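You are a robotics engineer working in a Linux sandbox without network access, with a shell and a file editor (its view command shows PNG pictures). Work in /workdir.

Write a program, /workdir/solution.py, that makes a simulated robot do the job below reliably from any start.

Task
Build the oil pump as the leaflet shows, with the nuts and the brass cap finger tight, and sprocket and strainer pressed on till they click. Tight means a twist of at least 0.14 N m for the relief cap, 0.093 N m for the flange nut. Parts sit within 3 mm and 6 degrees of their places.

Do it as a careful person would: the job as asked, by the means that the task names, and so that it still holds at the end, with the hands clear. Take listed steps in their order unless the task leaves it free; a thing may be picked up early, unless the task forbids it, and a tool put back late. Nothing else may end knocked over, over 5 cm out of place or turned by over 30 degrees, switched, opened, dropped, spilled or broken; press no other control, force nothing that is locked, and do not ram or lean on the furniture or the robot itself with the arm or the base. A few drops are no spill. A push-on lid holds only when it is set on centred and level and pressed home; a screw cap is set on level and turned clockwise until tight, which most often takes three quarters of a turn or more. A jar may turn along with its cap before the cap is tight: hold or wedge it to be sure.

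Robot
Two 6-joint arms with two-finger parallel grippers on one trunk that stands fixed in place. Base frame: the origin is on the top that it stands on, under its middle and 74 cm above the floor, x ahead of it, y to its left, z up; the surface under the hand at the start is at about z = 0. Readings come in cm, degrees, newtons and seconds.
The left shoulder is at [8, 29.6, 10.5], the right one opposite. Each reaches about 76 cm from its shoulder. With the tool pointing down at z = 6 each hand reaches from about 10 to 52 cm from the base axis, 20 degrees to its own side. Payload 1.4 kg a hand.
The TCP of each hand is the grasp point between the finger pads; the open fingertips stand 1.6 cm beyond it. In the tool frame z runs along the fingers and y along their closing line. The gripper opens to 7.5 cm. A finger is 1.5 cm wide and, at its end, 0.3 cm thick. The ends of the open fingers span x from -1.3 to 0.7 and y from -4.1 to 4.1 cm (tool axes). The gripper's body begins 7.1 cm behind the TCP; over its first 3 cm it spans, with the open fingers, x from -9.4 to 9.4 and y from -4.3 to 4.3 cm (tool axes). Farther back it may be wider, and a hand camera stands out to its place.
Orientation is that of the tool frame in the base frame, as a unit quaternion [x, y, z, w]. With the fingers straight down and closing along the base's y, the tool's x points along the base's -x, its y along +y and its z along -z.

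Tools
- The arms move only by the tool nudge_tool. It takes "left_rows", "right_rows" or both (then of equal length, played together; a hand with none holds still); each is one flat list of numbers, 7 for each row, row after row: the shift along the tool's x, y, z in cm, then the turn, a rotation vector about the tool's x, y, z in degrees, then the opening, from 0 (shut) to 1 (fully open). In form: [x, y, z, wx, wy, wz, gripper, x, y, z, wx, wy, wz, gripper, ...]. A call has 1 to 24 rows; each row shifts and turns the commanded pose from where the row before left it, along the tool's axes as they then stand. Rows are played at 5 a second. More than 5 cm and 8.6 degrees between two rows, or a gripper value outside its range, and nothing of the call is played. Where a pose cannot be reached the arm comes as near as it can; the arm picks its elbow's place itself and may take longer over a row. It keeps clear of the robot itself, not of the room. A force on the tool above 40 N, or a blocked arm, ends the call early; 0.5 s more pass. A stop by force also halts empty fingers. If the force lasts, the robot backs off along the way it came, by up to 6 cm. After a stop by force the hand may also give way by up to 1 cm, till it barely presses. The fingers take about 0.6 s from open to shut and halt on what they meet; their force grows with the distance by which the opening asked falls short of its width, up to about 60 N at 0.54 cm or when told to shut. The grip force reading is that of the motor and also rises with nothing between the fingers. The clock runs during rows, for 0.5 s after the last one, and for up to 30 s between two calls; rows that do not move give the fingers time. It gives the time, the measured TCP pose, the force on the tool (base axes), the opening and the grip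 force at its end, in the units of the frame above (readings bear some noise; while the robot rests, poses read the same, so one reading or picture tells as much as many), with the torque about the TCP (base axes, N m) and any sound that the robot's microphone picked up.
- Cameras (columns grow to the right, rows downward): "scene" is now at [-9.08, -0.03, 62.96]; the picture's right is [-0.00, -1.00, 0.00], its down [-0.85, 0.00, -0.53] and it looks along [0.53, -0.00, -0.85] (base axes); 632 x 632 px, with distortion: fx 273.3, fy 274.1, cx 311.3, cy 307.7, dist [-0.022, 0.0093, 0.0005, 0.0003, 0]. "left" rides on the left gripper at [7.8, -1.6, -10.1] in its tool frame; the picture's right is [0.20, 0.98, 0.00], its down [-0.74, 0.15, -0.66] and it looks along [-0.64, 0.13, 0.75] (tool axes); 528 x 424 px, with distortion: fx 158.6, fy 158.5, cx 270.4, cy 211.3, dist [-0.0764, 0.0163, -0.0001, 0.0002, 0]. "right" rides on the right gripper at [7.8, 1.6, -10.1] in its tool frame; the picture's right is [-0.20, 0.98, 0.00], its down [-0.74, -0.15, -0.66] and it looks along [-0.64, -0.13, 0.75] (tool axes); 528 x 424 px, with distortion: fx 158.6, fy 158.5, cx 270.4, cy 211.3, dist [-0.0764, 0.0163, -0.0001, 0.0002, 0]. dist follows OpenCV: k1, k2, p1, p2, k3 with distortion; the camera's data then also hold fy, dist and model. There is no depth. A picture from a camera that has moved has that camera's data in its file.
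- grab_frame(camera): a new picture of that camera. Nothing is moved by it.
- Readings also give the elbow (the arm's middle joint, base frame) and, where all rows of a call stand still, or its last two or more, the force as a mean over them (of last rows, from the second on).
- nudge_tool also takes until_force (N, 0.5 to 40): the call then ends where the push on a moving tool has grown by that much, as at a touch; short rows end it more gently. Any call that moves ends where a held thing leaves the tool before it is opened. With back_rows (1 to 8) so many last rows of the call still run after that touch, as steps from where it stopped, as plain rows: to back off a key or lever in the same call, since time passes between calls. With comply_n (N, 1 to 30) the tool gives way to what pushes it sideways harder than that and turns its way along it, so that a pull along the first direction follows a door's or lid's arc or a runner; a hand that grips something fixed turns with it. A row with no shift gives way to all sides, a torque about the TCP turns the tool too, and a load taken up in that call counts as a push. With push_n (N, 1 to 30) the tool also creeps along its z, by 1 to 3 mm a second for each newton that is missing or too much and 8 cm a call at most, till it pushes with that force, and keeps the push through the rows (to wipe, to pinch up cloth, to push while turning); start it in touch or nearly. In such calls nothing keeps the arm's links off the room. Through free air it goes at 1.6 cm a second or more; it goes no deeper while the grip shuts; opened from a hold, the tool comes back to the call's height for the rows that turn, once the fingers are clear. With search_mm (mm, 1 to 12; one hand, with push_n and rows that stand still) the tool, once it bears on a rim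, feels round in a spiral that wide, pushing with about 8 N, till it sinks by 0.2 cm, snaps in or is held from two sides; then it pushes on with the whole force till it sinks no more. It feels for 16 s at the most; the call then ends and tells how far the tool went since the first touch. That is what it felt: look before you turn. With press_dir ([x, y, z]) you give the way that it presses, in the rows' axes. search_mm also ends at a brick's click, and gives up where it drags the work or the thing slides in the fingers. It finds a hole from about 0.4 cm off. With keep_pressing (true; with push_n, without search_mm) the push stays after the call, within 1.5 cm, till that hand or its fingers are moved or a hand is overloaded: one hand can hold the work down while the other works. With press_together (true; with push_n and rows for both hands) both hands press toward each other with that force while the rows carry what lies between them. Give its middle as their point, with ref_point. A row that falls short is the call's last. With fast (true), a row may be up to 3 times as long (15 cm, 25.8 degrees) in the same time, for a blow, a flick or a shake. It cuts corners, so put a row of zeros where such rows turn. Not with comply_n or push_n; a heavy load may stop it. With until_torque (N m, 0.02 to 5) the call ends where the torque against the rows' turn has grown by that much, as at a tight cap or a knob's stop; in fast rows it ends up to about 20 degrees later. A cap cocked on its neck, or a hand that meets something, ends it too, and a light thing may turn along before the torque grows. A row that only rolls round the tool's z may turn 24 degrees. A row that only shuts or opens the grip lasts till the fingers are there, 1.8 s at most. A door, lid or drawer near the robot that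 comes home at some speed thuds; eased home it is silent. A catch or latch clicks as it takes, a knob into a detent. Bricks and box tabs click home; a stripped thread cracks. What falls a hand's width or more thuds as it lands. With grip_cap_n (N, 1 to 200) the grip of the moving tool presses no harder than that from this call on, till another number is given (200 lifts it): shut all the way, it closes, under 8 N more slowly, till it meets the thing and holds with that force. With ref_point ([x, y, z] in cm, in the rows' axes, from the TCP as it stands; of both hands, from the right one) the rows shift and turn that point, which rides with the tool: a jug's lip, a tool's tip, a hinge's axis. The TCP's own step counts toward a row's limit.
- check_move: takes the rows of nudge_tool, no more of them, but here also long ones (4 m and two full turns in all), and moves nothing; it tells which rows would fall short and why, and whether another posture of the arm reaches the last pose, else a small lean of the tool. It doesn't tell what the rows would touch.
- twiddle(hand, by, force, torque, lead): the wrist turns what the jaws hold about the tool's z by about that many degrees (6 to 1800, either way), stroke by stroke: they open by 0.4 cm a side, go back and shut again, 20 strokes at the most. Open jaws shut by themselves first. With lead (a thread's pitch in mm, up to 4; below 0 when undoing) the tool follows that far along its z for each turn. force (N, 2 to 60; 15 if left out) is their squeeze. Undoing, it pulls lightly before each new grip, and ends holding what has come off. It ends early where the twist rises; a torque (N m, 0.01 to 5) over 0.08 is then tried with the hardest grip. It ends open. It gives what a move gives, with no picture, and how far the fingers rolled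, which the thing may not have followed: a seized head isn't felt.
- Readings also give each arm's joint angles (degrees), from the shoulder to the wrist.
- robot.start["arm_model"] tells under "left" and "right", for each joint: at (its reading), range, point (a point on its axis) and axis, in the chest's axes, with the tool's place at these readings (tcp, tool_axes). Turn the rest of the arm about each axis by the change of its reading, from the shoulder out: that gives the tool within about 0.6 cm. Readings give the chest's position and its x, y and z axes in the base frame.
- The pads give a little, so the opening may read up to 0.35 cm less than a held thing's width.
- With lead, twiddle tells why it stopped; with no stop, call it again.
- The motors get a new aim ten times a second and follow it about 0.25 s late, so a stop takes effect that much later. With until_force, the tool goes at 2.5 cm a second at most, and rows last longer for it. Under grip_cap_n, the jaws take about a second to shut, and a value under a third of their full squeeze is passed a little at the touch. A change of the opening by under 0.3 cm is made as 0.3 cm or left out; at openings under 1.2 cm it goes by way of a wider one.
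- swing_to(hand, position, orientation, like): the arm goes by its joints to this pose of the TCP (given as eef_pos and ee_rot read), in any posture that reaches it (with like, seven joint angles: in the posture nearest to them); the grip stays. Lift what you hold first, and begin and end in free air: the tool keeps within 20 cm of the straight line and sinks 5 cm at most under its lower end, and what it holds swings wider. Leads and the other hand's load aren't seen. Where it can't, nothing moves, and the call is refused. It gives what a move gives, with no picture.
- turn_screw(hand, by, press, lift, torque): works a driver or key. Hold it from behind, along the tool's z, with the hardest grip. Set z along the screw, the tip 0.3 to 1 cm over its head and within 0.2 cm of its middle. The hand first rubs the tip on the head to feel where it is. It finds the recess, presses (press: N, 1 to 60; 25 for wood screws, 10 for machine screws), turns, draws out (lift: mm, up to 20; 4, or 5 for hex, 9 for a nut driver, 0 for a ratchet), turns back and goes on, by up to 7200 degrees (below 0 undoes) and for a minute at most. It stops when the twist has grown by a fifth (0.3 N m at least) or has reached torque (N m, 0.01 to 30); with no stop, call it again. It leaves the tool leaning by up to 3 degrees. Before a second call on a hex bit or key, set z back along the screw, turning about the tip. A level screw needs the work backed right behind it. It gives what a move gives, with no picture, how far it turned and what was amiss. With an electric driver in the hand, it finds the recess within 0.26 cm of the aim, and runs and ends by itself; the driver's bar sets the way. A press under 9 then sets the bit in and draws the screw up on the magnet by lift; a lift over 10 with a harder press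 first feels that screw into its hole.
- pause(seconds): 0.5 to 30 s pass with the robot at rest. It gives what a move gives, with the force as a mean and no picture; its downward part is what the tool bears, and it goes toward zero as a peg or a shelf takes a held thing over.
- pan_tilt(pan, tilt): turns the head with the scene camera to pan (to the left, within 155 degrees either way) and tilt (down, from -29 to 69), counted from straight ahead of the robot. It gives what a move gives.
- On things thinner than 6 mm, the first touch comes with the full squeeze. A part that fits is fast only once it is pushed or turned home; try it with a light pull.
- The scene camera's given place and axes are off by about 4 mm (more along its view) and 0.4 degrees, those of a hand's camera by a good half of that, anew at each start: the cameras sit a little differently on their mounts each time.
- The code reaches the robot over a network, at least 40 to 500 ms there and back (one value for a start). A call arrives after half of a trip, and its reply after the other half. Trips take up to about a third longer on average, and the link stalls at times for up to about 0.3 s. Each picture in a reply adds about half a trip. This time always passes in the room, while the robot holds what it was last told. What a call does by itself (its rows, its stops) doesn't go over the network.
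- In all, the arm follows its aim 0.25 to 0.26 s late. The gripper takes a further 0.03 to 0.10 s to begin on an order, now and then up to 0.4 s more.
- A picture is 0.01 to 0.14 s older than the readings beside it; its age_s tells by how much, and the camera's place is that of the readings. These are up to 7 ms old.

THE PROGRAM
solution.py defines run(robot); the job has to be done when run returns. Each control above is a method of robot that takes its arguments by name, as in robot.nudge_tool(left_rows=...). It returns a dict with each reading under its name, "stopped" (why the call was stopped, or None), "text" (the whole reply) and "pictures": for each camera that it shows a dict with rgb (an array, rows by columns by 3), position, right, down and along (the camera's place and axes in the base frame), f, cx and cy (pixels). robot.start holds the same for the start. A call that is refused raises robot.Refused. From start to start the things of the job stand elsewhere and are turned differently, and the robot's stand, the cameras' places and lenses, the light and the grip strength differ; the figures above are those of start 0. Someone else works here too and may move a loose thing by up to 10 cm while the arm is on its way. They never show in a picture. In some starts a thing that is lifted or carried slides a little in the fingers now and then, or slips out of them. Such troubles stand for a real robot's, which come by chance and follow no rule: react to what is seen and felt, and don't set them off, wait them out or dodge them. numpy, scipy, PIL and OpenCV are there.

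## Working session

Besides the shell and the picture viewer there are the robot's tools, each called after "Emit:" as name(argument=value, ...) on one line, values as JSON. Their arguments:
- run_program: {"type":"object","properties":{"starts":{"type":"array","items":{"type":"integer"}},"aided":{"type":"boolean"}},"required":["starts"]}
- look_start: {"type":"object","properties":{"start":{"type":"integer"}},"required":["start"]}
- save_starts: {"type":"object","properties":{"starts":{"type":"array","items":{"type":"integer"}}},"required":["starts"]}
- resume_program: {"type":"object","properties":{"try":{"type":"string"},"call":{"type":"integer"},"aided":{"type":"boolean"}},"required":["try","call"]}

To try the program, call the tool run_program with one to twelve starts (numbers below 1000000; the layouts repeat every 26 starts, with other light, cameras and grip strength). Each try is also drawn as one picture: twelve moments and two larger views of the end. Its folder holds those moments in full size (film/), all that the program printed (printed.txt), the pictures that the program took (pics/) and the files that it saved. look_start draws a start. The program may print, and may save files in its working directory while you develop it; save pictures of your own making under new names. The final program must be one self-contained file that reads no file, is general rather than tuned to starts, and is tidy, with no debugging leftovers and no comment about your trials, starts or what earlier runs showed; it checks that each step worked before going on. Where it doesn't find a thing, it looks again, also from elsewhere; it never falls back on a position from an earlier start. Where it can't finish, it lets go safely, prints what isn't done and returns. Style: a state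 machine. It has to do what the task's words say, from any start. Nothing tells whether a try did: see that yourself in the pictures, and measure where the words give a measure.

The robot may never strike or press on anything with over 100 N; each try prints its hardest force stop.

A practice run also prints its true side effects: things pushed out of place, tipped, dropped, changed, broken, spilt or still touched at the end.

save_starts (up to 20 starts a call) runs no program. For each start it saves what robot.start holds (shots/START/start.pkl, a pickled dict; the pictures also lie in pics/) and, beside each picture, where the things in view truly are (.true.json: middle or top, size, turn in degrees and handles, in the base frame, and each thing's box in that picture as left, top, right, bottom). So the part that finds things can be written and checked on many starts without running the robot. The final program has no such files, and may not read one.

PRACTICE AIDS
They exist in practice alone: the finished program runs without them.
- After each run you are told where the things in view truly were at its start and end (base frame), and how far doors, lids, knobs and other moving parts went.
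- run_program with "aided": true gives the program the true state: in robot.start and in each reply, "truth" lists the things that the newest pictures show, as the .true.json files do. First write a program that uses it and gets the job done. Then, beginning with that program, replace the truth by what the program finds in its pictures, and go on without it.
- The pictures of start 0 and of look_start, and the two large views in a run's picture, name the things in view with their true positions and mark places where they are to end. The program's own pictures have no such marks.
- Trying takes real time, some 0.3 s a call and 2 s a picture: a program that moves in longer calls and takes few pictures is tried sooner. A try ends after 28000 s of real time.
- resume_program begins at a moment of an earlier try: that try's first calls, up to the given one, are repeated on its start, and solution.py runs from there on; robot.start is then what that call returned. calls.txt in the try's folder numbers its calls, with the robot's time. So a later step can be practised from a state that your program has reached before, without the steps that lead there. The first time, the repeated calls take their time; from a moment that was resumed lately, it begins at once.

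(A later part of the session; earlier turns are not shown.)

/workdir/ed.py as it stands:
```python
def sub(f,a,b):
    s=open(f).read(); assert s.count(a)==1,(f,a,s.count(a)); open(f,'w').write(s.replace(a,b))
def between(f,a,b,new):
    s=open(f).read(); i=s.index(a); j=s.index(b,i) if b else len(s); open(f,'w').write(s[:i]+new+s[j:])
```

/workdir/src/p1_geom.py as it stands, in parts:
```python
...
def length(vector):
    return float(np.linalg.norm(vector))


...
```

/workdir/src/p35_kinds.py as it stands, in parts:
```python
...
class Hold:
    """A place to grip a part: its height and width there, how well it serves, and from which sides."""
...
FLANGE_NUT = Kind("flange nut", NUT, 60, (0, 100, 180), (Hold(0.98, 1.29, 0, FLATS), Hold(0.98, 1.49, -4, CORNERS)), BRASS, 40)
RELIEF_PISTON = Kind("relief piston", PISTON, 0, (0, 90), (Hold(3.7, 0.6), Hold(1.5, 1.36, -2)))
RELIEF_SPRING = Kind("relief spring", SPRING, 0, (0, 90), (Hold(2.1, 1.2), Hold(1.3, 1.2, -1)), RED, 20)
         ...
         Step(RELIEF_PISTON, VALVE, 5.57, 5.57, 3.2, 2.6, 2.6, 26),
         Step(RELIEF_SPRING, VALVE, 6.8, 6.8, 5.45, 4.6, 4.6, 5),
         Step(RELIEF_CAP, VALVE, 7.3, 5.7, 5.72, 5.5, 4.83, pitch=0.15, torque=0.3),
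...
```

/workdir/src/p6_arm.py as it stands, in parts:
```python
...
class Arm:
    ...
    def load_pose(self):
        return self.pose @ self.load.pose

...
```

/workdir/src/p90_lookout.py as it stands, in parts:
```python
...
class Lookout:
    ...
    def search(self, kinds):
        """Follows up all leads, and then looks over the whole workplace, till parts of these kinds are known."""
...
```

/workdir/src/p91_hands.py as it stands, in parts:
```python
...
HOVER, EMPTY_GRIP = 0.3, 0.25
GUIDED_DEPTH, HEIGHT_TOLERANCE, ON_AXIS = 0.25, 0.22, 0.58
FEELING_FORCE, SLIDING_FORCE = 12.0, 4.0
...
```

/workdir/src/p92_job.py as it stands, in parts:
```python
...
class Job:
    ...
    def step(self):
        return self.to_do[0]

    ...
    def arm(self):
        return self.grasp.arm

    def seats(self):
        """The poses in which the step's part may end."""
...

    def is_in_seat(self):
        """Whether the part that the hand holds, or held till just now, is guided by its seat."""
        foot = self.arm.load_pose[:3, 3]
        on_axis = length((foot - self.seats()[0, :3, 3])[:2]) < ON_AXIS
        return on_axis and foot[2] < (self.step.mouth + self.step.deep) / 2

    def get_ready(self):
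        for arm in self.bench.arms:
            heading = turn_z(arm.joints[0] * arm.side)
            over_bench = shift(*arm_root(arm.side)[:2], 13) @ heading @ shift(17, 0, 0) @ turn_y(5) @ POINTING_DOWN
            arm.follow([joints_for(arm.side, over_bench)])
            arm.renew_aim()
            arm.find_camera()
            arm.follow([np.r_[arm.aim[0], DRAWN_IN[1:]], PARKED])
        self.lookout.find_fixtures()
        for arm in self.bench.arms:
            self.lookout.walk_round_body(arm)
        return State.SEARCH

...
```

Emit:
run_program(starts=[81,91,97,98,103,78,107,117,129,104,106,110], aided=true)

```text
start 81: the program ran to its end; ended at 1551 s after 1186 calls; force stops 0; side effects: none; picture: runs/030_start81/film.png
truly, at the start (base frame, cm): long shaft gear middle [49.3, 2.9, 3.7], turned -45.0 degrees; short shaft gear middle [27.2, 40.6, 2.4], turned -40.0 degrees; pump cover middle [26.3, 14.6, 1.1], turned 173.0 degrees; relief piston middle [17.2, 7.4, 2.1], turned -85.0 degrees; relief spring middle [43.9, 1.8, 1.3], turned 49.0 degrees; flange nut middle [52.4, -37.7, 0.6], turned 74.0 degrees; flange nut middle [48.5, -3.6, 0.6], turned 26.0 degrees; flange nut middle [2.6, -16.7, 0.6], turned 14.0 degrees; relief cap middle [32.5, -16.2, 1.5], turned 160.0 degrees; drive sprocket middle [12.9, 19.8, 0.7], turned -69.0 degrees; oil strainer middle [24.9, -8.4, 2.0], turned 20.0 degrees; leaflet middle [64.0, -1.2, 13.3], turned -89.0 degrees; engine oil bottle middle [68.0, -60.0, 10.2], turned -89.0 degrees; white grease can middle [68.0, 62.0, 9.7], turned -89.0 degrees; white grease can cap middle [68.0, 62.0, 18.7], turned -89.0 degrees
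truly, at the end (base frame, cm): long shaft gear middle [34.0, 1.6, 4.9], turned -57.0 degrees; pump cover middle [34.0, 1.0, 5.9], turned -90.0 degrees; flange nut middle [37.5, -2.4, 6.2], turned 94.0 degrees; flange nut middle [34.0, 5.2, 6.2], turned 52.0 degrees; flange nut middle [30.5, -2.4, 6.2], turned -165.0 degrees; relief cap middle [34.0, -7.2, 6.3], turned 151.0 degrees; drive sprocket middle [34.0, 1.6, 7.8], turned -136.0 degrees; oil strainer middle [40.0, 2.4, 7.0], turned 114.0 degrees
The pump is built.

start 91: the program ran to its end; ended at 1694 s after 1152 calls; force stops 0; side effects: none; picture: runs/030_start91/film.png
truly, at the start (base frame, cm): long shaft gear middle [24.5, 80.4, 3.7], turned 78.0 degrees; pump cover middle [10.9, 49.8, 1.1], turned 39.0 degrees; relief piston middle [4.7, 16.4, 2.1], turned 151.0 degrees; relief spring middle [16.2, 13.7, 1.3], turned 177.0 degrees; flange nut middle [17.9, 29.1, 0.6], turned 14.0 degrees; flange nut middle [26.2, 14.2, 0.6], turned 108.0 degrees; flange nut middle [24.9, 6.0, 0.6], turned 101.0 degrees; relief cap middle [20.1, 0.5, 1.5], turned -42.0 degrees; drive sprocket middle [21.9, 69.6, 0.7], turned -104.0 degrees; oil strainer middle [9.2, 64.2, 1.6], turned 35.0 degrees; leaflet middle [49.8, 50.4, 13.3], turned -77.0 degrees; engine oil bottle middle [63.0, -20.0, 10.2], turned -89.0 degrees
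truly, at the end (base frame, cm): long shaft gear middle [29.0, 41.6, 4.9], turned 36.0 degrees; pump cover middle [29.0, 41.0, 5.9], turned -91.0 degrees; flange nut middle [32.5, 37.6, 6.2], turned 2.0 degrees; flange nut middle [25.5, 37.6, 6.2], turned 137.0 degrees; relief cap middle [29.0, 32.8, 6.3], turned 16.0 degrees; drive sprocket middle [29.0, 41.6, 7.8], turned -150.0 degrees; oil strainer middle [35.0, 42.4, 7.0], turned -91.0 degrees; leaflet middle [49.8, 50.4, 13.3], turned -77.0 degrees; engine oil bottle middle [63.0, -20.0, 10.2], turned -89.0 degrees
Setback in TAKE: the flange nut is no longer where it was seen
Setback in INSPECT: there is no flange nut to be gripped where it was seen
Setback in INSPECT: there is no flange nut to be gripped where it was seen
Setback in INSPECT: there is no flange nut to be gripped where it was seen
The pump is built.

start 97: the program ran to its end; ended at 1567 s after 1220 calls; force stops 0; side effects: none; picture: runs/030_start97/film.png
truly, at the start (base frame, cm): long shaft gear middle [36.2, 71.1, 3.7], turned 72.0 degrees; short shaft gear middle [34.5, 65.3, 2.4], turned -180.0 degrees; pump cover middle [22.7, 41.5, 1.1], turned -71.0 degrees; relief piston middle [47.7, 14.6, 2.1], turned 126.0 degrees; relief spring middle [37.5, 17.4, 1.3], turned 105.0 degrees; flange nut middle [41.0, 22.6, 0.6], turned 147.0 degrees; flange nut middle [33.7, 18.8, 0.6], turned -124.0 degrees; flange nut middle [21.2, 20.7, 0.6], turned -33.0 degrees; relief cap middle [36.8, 3.2, 1.5], turned -163.0 degrees; drive sprocket middle [59.2, 73.4, 0.7], turned 172.0 degrees; oil strainer middle [25.7, 56.2, 1.6], turned -120.0 degrees; leaflet middle [63.3, 30.4, 13.3], turned -84.0 degrees; engine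 oil bottle middle [73.0, -20.0, 10.2], turned -89.0 degrees
truly, at the end (base frame, cm): long shaft gear middle [39.0, 41.6, 4.9], turned 36.0 degrees; pump cover middle [38.9, 41.0, 5.9], turned -90.0 degrees; flange nut middle [39.0, 45.2, 6.2], turned 141.0 degrees; flange nut middle [35.5, 37.6, 6.2], turned -119.0 degrees; flange nut middle [42.5, 37.6, 6.2], turned -55.0 degrees; relief cap middle [39.0, 32.8, 6.3], turned -140.0 degrees; drive sprocket middle [39.0, 41.6, 7.8], turned 100.0 degrees; oil strainer middle [45.0, 42.4, 7.0], turned 138.0 degrees; leaflet middle [63.3, 30.4, 13.3], turned -84.0 degrees
Setback in SCREW: stopped in row 6 (left hand): the held thing left the tool; the commanded pose is now the measured one
The pump is built.

start 98: the program ran to its end; ended at 2312 s after 1771 calls; force stops 0; side effects: none; picture: runs/030_start98/film.png
truly, at the start (base frame, cm): long shaft gear middle [31.7, 34.4, 3.7], turned -74.0 degrees; short shaft gear middle [24.3, 37.3, 2.4], turned 132.0 degrees; pump cover middle [19.4, 19.8, 1.1], turned -38.0 degrees; relief piston middle [36.4, 18.5, 2.1], turned -113.0 degrees; relief spring middle [45.8, -31.0, 1.3], turned 124.0 degrees; flange nut middle [21.0, -3.2, 0.6], turned -4.0 degrees; flange nut middle [23.4, -13.3, 0.6], turned 97.0 degrees; flange nut middle [37.2, -9.8, 0.6], turned -109.0 degrees; relief cap middle [50.1, -20.1, 1.5], turned -7.0 degrees; drive sprocket middle [49.3, 24.4, 0.7], turned 164.0 degrees; oil strainer middle [51.3, 11.5, 1.6], turned 60.0 degrees; leaflet middle [68.5, -1.9, 13.3], turned -96.0 degrees; engine oil bottle middle [73.0, -55.0, 10.2], turned -89.0 degrees
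truly, at the end (base frame, cm): long shaft gear middle [39.0, 6.6, 4.9], turned -123.0 degrees; pump cover middle [39.0, 6.1, 5.9], turned -90.0 degrees; flange nut middle [35.5, 2.6, 6.2], turned 16.0 degrees; flange nut middle [42.5, 2.6, 6.2], turned 117.0 degrees; flange nut middle [39.0, 10.2, 6.2], turned -99.0 degrees; relief cap middle [39.0, -2.2, 6.3], turned 46.0 degrees; drive sprocket middle [39.0, 6.6, 7.8], turned 130.0 degrees; oil strainer middle [45.0, 7.4, 7.0], turned 108.0 degrees
Setback in INSPECT: there is no relief piston to be gripped where it was seen
Setback in TAKE: the relief cap is no longer where it was seen
Setback in INSPECT: there is no relief cap to be gripped where it was seen
The pump is built.

start 103: the program ran to its end; ended at 2092 s after 1405 calls; force stops 0; side effects: none; picture: runs/030_start103/film.png
truly, at the start (base frame, cm): long shaft gear middle [45.0, 26.0, 3.7], turned -137.0 degrees; short shaft gear middle [55.2, 33.6, 2.4], turned 79.0 degrees; pump cover middle [72.5, 7.7, 1.1], turned -176.0 degrees; relief piston middle [20.8, 10.0, 2.1], turned 172.0 degrees; relief spring middle [24.6, -8.6, 1.3], turned 19.0 degrees; flange nut middle [0.9, -13.4, 0.6], turned -166.0 degrees; flange nut middle [39.9, -12.0, 0.6], turned 18.0 degrees; flange nut middle [43.6, -9.0, 0.6], turned -27.0 degrees; relief cap middle [30.1, 13.7, 1.5], turned -53.0 degrees; drive sprocket middle [62.2, 38.8, 0.7], turned -133.0 degrees; oil strainer middle [45.7, -3.0, 2.1], turned 145.0 degrees; leaflet middle [52.4, -20.6, 13.3], turned -133.0 degrees; engine oil bottle middle [19.8, -62.2, 10.2], turned -134.0 degrees
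truly, at the end (base frame, cm): long shaft gear middle [39.3, 5.4, 4.9], turned -165.0 degrees; short shaft gear middle [37.1, 3.1, 3.6], turned 22.0 degrees; pump cover middle [38.9, 5.0, 5.9], turned -135.0 degrees; flange nut middle [41.9, 7.9, 6.2], turned 138.0 degrees; flange nut middle [39.0, 0.1, 6.2], turned 31.0 degrees; flange nut middle [34.0, 5.0, 6.2], turned 10.0 degrees; relief cap middle [33.1, -0.8, 6.3], turned -46.0 degrees; drive sprocket middle [39.3, 5.4, 7.8], turned -170.0 degrees; oil strainer middle [44.1, 1.7, 7.0], turned -110.0 degrees; leaflet middle [52.4, -20.6, 13.3], turned -133.0 degrees; engine oil bottle middle [19.8, -62.2, 10.2], turned -134.0 degrees
Setback in INSPECT: there is no drive sprocket to be gripped where it was seen
The pump is built.

start 78: the program ran to its end; ended at 1738 s after 1515 calls; force stops 0; side effects: none; picture: runs/030_start78/film.png
truly, at the start (base frame, cm): long shaft gear middle [14.6, 24.0, 3.7], turned -78.0 degrees; short shaft gear middle [13.3, 7.3, 2.4], turned -135.0 degrees; pump cover middle [37.5, 17.2, 1.1], turned 117.0 degrees; relief piston middle [69.6, -10.8, 2.1], turned -21.0 degrees; relief spring middle [55.5, 1.4, 1.3], turned 81.0 degrees; flange nut middle [58.2, -31.9, 0.6], turned -19.0 degrees; flange nut middle [51.7, 4.5, 0.6], turned -164.0 degrees; flange nut middle [30.1, -27.9, 0.6], turned 170.0 degrees; relief cap middle [39.0, -36.0, 1.5], turned 34.0 degrees; drive sprocket middle [23.9, -20.0, 0.7], turned -66.0 degrees; oil strainer middle [30.6, -14.5, 1.6], turned -6.0 degrees; leaflet middle [61.4, 18.6, 13.3], turned -45.0 degrees
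truly, at the end (base frame, cm): long shaft gear middle [37.1, -3.1, 4.9], turned -107.0 degrees; pump cover middle [37.5, -3.6, 5.9], turned -46.0 degrees; flange nut middle [34.5, -0.6, 6.2], turned 35.0 degrees; flange nut middle [37.4, -8.4, 6.2], turned 156.0 degrees; flange nut middle [42.4, -3.5, 6.2], turned -165.0 degrees; relief cap middle [43.3, -9.3, 6.3], turned 90.0 degrees; drive sprocket middle [37.1, -3.1, 7.8], turned -45.0 degrees; oil strainer middle [40.7, 1.7, 7.0], turned -124.0 degrees; leaflet middle [61.4, 18.6, 13.3], turned -45.0 degrees; white grease can middle [18.4, 63.6, 9.7], turned -44.0 degrees
Setback in REGRIP: the grip on the relief spring reads 0.51 cm instead of 1.2 cm
Setback in CHECK: the relief spring has come off its seat
The pump is built.

start 107: the program ran to its end; ended at 1555 s after 1153 calls; force stops 0; side effects: none; picture: runs/030_start107/film.png
truly, at the start (base frame, cm): long shaft gear middle [49.3, 2.9, 3.7], turned -45.0 degrees; short shaft gear middle [27.2, 40.6, 2.4], turned -40.0 degrees; pump cover middle [26.3, 14.6, 1.1], turned 173.0 degrees; relief piston middle [17.2, 7.4, 2.1], turned -85.0 degrees; relief spring middle [43.9, 1.8, 1.3], turned 49.0 degrees; flange nut middle [52.4, -37.7, 0.6], turned 74.0 degrees; flange nut middle [48.5, -3.6, 0.6], turned 26.0 degrees; flange nut middle [2.6, -16.7, 0.6], turned 14.0 degrees; relief cap middle [32.5, -16.2, 1.5], turned 160.0 degrees; drive sprocket middle [12.9, 19.8, 0.7], turned -69.0 degrees; oil strainer middle [24.9, -8.4, 2.0], turned 20.0 degrees; leaflet middle [64.0, -1.2, 13.3], turned -89.0 degrees; engine oil bottle middle [68.0, -60.0, 10.2], turned -89.0 degrees; white grease can middle [68.0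, 62.0, 9.7], turned -89.0 degrees; white grease can cap middle [68.0, 62.0, 18.7], turned -89.0 degrees
truly, at the end (base frame, cm): long shaft gear middle [34.0, 1.6, 4.9], turned -52.0 degrees; short shaft gear middle [34.0, -1.6, 3.6], turned -110.0 degrees; pump cover middle [34.0, 1.0, 5.9], turned -90.0 degrees; relief piston middle [34.0, -7.2, 4.7], turned -130.0 degrees; relief spring middle [34.0, -7.1, 5.9], turned 34.0 degrees; flange nut middle [37.5, -2.4, 6.2], turned 98.0 degrees; flange nut middle [34.0, 5.2, 6.2], turned 51.0 degrees; flange nut middle [30.5, -2.4, 6.2], turned -147.0 degrees; relief cap middle [34.0, -7.2, 6.3], turned 151.0 degrees; drive sprocket middle [34.0, 1.6, 7.8], turned -110.0 degrees; oil strainer middle [40.0, 2.4, 7.0], turned -122.0 degrees
The pump is built.

start 117: the program ran to its end; ended at 2077 s after 1635 calls; force stops 0; side effects: none; picture: runs/030_start117/film.png
truly, at the start (base frame, cm): long shaft gear middle [24.5, 80.4, 3.7], turned 78.0 degrees; pump cover middle [10.9, 49.8, 1.1], turned 39.0 degrees; relief piston middle [4.7, 16.4, 2.1], turned 151.0 degrees; relief spring middle [16.2, 13.7, 1.3], turned 177.0 degrees; flange nut middle [17.9, 29.1, 0.6], turned 14.0 degrees; flange nut middle [26.2, 14.2, 0.6], turned 108.0 degrees; flange nut middle [24.9, 6.0, 0.6], turned 101.0 degrees; relief cap middle [20.1, 0.5, 1.5], turned -42.0 degrees; drive sprocket middle [21.9, 69.6, 0.7], turned -104.0 degrees; oil strainer middle [9.2, 64.2, 1.6], turned 35.0 degrees; leaflet middle [49.8, 50.4, 13.3], turned -77.0 degrees; engine oil bottle middle [63.0, -20.0, 10.2], turned -89.0 degrees
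truly, at the end (base frame, cm): long shaft gear middle [29.0, 41.6, 4.9], turned 36.0 degrees; pump cover middle [29.0, 41.0, 5.9], turned -90.0 degrees; flange nut middle [25.5, 37.6, 6.2], turned 17.0 degrees; flange nut middle [32.5, 37.6, 6.2], turned -180.0 degrees; relief cap middle [29.0, 32.8, 6.3], turned 15.0 degrees; drive sprocket middle [29.0, 41.6, 7.8], turned -145.0 degrees; oil strainer middle [35.0, 42.4, 7.0], turned -90.0 degrees; leaflet middle [49.8, 50.4, 13.3], turned -77.0 degrees; engine oil bottle middle [63.0, -20.0, 10.2], turned -89.0 degrees
Setback in INSPECT: there is no flange nut to be gripped where it was seen
Setback in SLIDE: the robot bars the right arm's way
Setback in TAKE: a move of the right arm fell short
Setback in SLIDE: the robot bars the right arm's way
Setback in TAKE: the flange nut is no longer where it was seen
Setback in INSPECT: there is no flange nut to be gripped where it was seen
The pump is built.

start 129: the program ran to its end; ended at 2090 s after 1435 calls; force stops 0; side effects: none; picture: runs/030_start129/film.png
truly, at the start (base frame, cm): long shaft gear middle [45.0, 26.0, 3.7], turned -137.0 degrees; short shaft gear middle [55.2, 33.6, 2.4], turned 79.0 degrees; pump cover middle [72.5, 7.7, 1.1], turned -176.0 degrees; relief piston middle [20.8, 10.0, 2.1], turned 172.0 degrees; relief spring middle [24.6, -8.6, 1.3], turned 19.0 degrees; flange nut middle [0.9, -13.4, 0.6], turned -166.0 degrees; flange nut middle [39.9, -12.0, 0.6], turned 18.0 degrees; flange nut middle [43.6, -9.0, 0.6], turned -27.0 degrees; relief cap middle [30.1, 13.7, 1.5], turned -53.0 degrees; drive sprocket middle [62.2, 38.8, 0.7], turned -133.0 degrees; oil strainer middle [45.7, -3.0,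 2.1], turned 145.0 degrees; leaflet middle [52.4, -20.6, 13.3], turned -133.0 degrees; engine oil bottle middle [19.8, -62.2, 10.2], turned -134.0 degrees
truly, at the end (base frame, cm): long shaft gear middle [39.3, 5.4, 4.9], turned -166.0 degrees; pump cover middle [38.9, 5.0, 5.9], turned -135.0 degrees; flange nut middle [41.9, 7.9, 6.2], turned -174.0 degrees; flange nut middle [34.0, 5.0, 6.2], turned 48.0 degrees; flange nut middle [39.0, 0.1, 6.2], turned -29.0 degrees; relief cap middle [33.1, -0.8, 6.3], turned -45.0 degrees; drive sprocket middle [39.3, 5.4, 7.8], turned 170.0 degrees; oil strainer middle [44.1, 1.7, 7.0], turned -132.0 degrees; leaflet middle [52.4, -20.6, 13.3], turned -133.0 degrees; engine oil bottle middle [19.8, -62.2, 10.2], turned -134.0 degrees
Setback in TAKE: the pump cover is no longer where it was seen
Setback in INSPECT: there is no pump cover to be gripped where it was seen
Setback in SEARCH: a move of the right arm fell short
The pump is built.

start 104: the program ran to its end; ended at 1708 s after 1288 calls; force stops 0; side effects: none; picture: runs/030_start104/film.png
truly, at the start (base frame, cm): long shaft gear middle [14.6, 24.0, 3.7], turned -78.0 degrees; short shaft gear middle [13.3, 7.3, 2.4], turned -135.0 degrees; pump cover middle [37.5, 17.2, 1.1], turned 117.0 degrees; relief piston middle [69.6, -10.8, 2.1], turned -21.0 degrees; relief spring middle [55.5, 1.4, 1.3], turned 81.0 degrees; flange nut middle [58.2, -31.9, 0.6], turned -19.0 degrees; flange nut middle [51.7, 4.5, 0.6], turned -164.0 degrees; flange nut middle [30.1, -27.9, 0.6], turned 170.0 degrees; relief cap middle [39.0, -36.0, 1.5], turned 34.0 degrees; drive sprocket middle [23.9, -20.0, 0.7], turned -66.0 degrees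; oil strainer middle [30.6, -14.5, 1.6], turned -6.0 degrees; leaflet middle [61.4, 18.6, 13.3], turned -45.0 degrees
truly, at the end (base frame, cm): long shaft gear middle [37.0, -3.1, 4.9], turned -108.0 degrees; pump cover middle [37.4, -3.5, 5.9], turned -45.0 degrees; flange nut middle [37.4, -8.4, 6.2], turned 16.0 degrees; flange nut middle [42.4, -3.5, 6.2], turned -160.0 degrees; flange nut middle [34.5, -0.6, 6.2], turned -149.0 degrees; relief cap middle [43.3, -9.3, 6.3], turned 61.0 degrees; drive sprocket middle [37.0, -3.1, 7.8], turned -39.0 degrees; oil strainer middle [40.7, 1.7, 7.0], turned -120.0 degrees; leaflet middle [61.4, 18.6, 13.3], turned -45.0 degrees; white grease can middle [18.4, 63.6, 9.7], turned -44.0 degrees
Setback in TAKE: the flange nut is no longer where it was seen
Setback in INSPECT: there is no flange nut to be gripped where it was seen
The pump is built.

start 106: the program ran to its end; ended at 1366 s after 1118 calls; force stops 0; side effects: none; picture: runs/030_start106/film.png
truly, at the start (base frame, cm): long shaft gear middle [62.7, 13.5, 3.7], turned 51.0 degrees; short shaft gear middle [49.8, -3.2, 2.4], turned 22.0 degrees; pump cover middle [47.6, 28.7, 1.1], turned -80.0 degrees; relief piston middle [21.0, -8.7, 2.1], turned -157.0 degrees; relief spring middle [26.2, 8.7, 1.3], turned -29.0 degrees; flange nut middle [11.2, -11.7, 0.6], turned -165.0 degrees; flange nut middle [33.1, -20.1, 0.6], turned 93.0 degrees; flange nut middle [36.5, -13.1, 0.6], turned 10.0 degrees; relief cap middle [34.4, -2.5, 1.5], turned -142.0 degrees; drive sprocket middle [25.9, 17.4, 0.7], turned 150.0 degrees; oil strainer middle [55.6, 43.4, 1.6], turned 58.0 degrees; leaflet middle [63.0, -14.5,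 13.3], turned -131.0 degrees; engine oil bottle middle [23.3, -58.7, 10.2], turned -134.0 degrees
truly, at the end (base frame, cm): pump cover middle [42.4, 8.5, 5.9], turned -135.0 degrees; flange nut middle [42.5, 3.6, 6.2], turned -114.0 degrees; flange nut middle [37.5, 8.6, 6.2], turned 122.0 degrees; flange nut middle [45.4, 11.5, 6.2], turned 17.0 degrees; relief cap middle [36.6, 2.7, 6.3], turned -174.0 degrees; drive sprocket middle [42.8, 8.9, 7.8], turned 150.0 degrees; oil strainer middle [47.7, 5.2, 7.0], turned -92.0 degrees; engine oil bottle middle [23.3, -58.7, 10.2], turned -134.0 degrees; leaflet middle [63.0, -14.5, 13.3], turned -131.0 degrees
The pump is built.

start 110: the program ran to its end; ended at 1439 s after 1184 calls; force stops 0; side effects: none; picture: runs/030_start110/film.png
truly, at the start (base frame, cm): long shaft gear middle [30.1, 34.1, 3.7], turned -143.0 degrees; short shaft gear middle [40.3, 10.0, 2.4], turned 151.0 degrees; pump cover middle [28.6, 12.8, 1.1], turned -113.0 degrees; relief piston middle [48.2, -38.5, 2.1], turned -7.0 degrees; relief spring middle [21.1, -17.7, 1.3], turned 42.0 degrees; flange nut middle [27.0, -8.5, 0.6], turned 60.0 degrees; flange nut middle [29.4, -16.4, 0.6], turned -111.0 degrees; flange nut middle [26.2, -1.2, 0.6], turned -133.0 degrees; relief cap middle [47.9, -21.4, 1.5], turned -79.0 degrees; drive sprocket middle [52.2, 17.2, 0.7], turned -87.0 degrees; oil strainer middle [52.5, -1.6, 1.6], turned 178.0 degrees; leaflet middle [70.1, -1.1, 13.3], turned -91.0 degrees; white grease can middle [73.0, 57.0, 9.7], turned -89.0 degrees; white grease can cap middle [73.0, 57.0, 18.7], turned -89.0 degrees
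truly, at the end (base frame, cm): pump cover middle [39.0, -4.0, 5.9], turned -90.0 degrees; flange nut middle [42.5, -7.4, 6.2], turned 77.0 degrees; flange nut middle [39.0, 0.2, 6.2], turned -88.0 degrees; flange nut middle [35.5, -7.4, 6.2], turned -166.0 degrees; relief cap middle [39.0, -12.2, 6.3], turned -97.0 degrees; drive sprocket middle [39.0, -3.4, 7.8], turned -129.0 degrees; oil strainer middle [45.0, -2.6, 7.0], turned -138.0 degrees
Setback in SET_DOWN: stopped in row 6 (right hand): the held thing left the tool; the commanded pose is now the measured one
The pump is built.
```

```bash
cd /workdir && cat dev/ends.py; python3 dev/ends.py '030*'; N=14 W=150 ./bad 030
```

```text
"""Last true place of each part, relative to the cover's, in aided runs."""
import sys; sys.path.insert(0,'/workdir')
from lib import *
for d in sorted(d for p in sys.argv[1:] for d in glob.glob(f'/workdir/runs/{p}/log.pkl')):
    run=d.split('/')[-2];last={};nuts={}
    for n,k,o,p in runlog(run):
        for t in o.get('truth',[]): last[t['name']]=t
    cap=np.array(last['relief cap']['centre']) if 'relief cap' in last else np.zeros(3);bad=[]
    for k,z in (('long shaft gear',4.9),('short shaft gear',3.6),('pump cover',5.9),('relief piston',4.7),('relief spring',5.9),('relief cap',6.3),('drive sprocket',7.8),('oil strainer',7.0)):
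        t=last.get(k)
        if not t or abs(t['centre'][2]-z)>.11 or t['tilt']>4 or ('relief' in k and length((t['centre']-cap)[:2])>.25): bad.append((k,t and (t['centre'],t['tilt'])))
    print(run,open(d.replace('log.pkl','printed.txt')).read().strip().split('\n')[-1][:20],bad if len(bad)<4 else len(bad))
030_start103 The pump is built. []
030_start104 The pump is built. []
030_start106 The pump is built. [('relief piston', ([36.6, 2.7, 4.9], 0)), ('relief spring', ([36.5, 2.7, 6.1], 0))]
030_start107 The pump is built. []
030_start110 The pump is built. []
030_start117 The pump is built. []
030_start129 The pump is built. []
030_start78 The pump is built. [('relief spring', ([43.2, -9.4, 5.9], 179))]
030_start81 The pump is built. []
030_start91 The pump is built. []
030_start97 The pump is built. []
030_start98 The pump is built. []
-- 030_start103
289 == SLIDE cover
1196 !!  there is no sprocket to be gripped where it was seen []
-- 030_start104
402 !!  the nut is no longer where it was seen [take:1994,find_again:1968]
412 !!  there is no nut to be gripped where it was seen []
-- 030_start106
-- 030_start107
1014 BARRED right [82,56,44,68,99,40] 2.7 l short: row 18,19 (row 18: the arm would meet the robots body; short by .3 cm and 0 degrees; no clear po
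-- 030_start110
1113 !!  stopped in row 6 (right hand): the held thing left the tool; the commanded pose is now the measured one [set_down:2134,travel:1542,follow:126
-- 030_start117
953 !!  there is no nut to be gripped where it was seen []
958 BARRED right [73,41,97,-15,87,86] 0 l short: row 18,19 (row 18: the arm would meet the other arm; short by .5 cm and 0 degrees; no clear postu
970 == SLIDE nut
971 BARRED right [81,46,67,17,93,0] 0 l short: row 7 (row 7: the arm would meet the other arm; short by 1 cm and 5 degrees; no clear posture rea
972 BARRED right [79,56,46,34,91,-0] 0 l short: row 8,9 (row 8: the arm would meet the other arm; short by .6 cm and 4 degrees; no clear posture 
973 BARRED right [79,56,46,34,91,-0] 0 l short: row 8,9 (row 8: the arm would meet the other arm; short by .6 cm and 4 degrees; no clear posture 
974 BARRED right [79,56,46,34,91,-0] 0 l short: row 8,9 (row 8: the arm would meet the other arm; short by .6 cm and 4 degrees; no clear posture 
975 BARRED right [79,56,46,34,91,-0] 0 l short: row 8,9 (row 8: the arm would meet the other arm; short by .6 cm and 4 degrees; no clear posture 
975 !! SETBACK NoWay the robot bars the right arms way [slide:1976,travel:1542,route:1521]
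980 BARRED right [83,41,73,19,103,12] 3.1 l short: row 3,4,5 (row 3: the arm would meet the other arm; short by .3 cm and 0 degrees; no clear postu
1001 SHORT right row 1 (row 1: the arm would meet the other arm; short by .4 cm and 1 degrees) [73.6,59.2,0,45.4,38,60.3,-37.1]
1001 !! SETBACK FellShort a move of the right arm fell short [take:1998,grip:2010,settle:1321,follow:1263,_play:1287]
1017 BARRED right [82,49,65,19,102,10] 2.42 l short: row 10,11 (row 10: the arm would meet the other arm; short by .3 cm and 0 degrees; another postur
1019 == SLIDE nut
-- 030_start129
307 == SLIDE cover
379 !!  the cover is no longer where it was seen [take:1994,find_again:1968]
390 !!  there is no cover to be gripped where it was seen []
409 BARRED left [125,-55,108,56,91,36] 7.47 short: row 16 (row 16: the arm cant take that pose from this posture; short by 3.4 cm and 7 degrees; anoth
473 SHORT right row 10 (row 10: the arm would meet the robots body; short by 1.1 cm and 3 degrees) [136.8,24.1,0,63.2,84.4,87.9,-56.4]
473 !! SETBACK FellShort a move of the right arm fell short [search:1929,follow_leads:1920,inspect:1868,face:1838,travel:1542,follow:1263,_play:1287]
477 BARRED right [43,-55,94,55,74,10] 7.5 l short: row 17,18,19,20,21,22,23 (row 17: the arm cant take that pose from this posture; short by 3.3 
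-- 030_start78
1065 == REGRIP spring
1081 !!  the grip on the spring reads .51 cm instead of 1.2 cm [regrip:2031,grip:2015]
1240 !!  the spring has come off its seat []
-- 030_start81
1044 BARRED right [82,55,44,69,100,45] 2.81 l short: row 21,22 (row 21: the arm would meet the robots body; short by .3 cm and 0 degrees; no clear po
-- 030_start91
377 !!  the nut is no longer where it was seen [take:1994,find_again:1968]
387 !!  there is no nut to be gripped where it was seen []
527 !!  there is no nut to be gripped where it was seen []
542 BARRED right [73,41,96,-15,86,85] 0 l short: row 20,21 (row 20: the arm would meet the other arm; short by .3 cm and 0 degrees; another postur
542 !!  there is no nut to be gripped where it was seen []
-- 030_start97
583 !!  stopped in row 6 (left hand): the held thing left the tool; the commanded pose is now the measured one [screw:2256,swing:2227,_mv:2581,move:13
958 == SLIDE sprocket
983 == SLIDE sprocket
-- 030_start98
1197 !!  there is no piston to be gripped where it was seen []
1484 !!  the cap is no longer where it was seen [take:1994,find_again:1968]
1494 !!  there is no cap to be gripped where it was seen []
```

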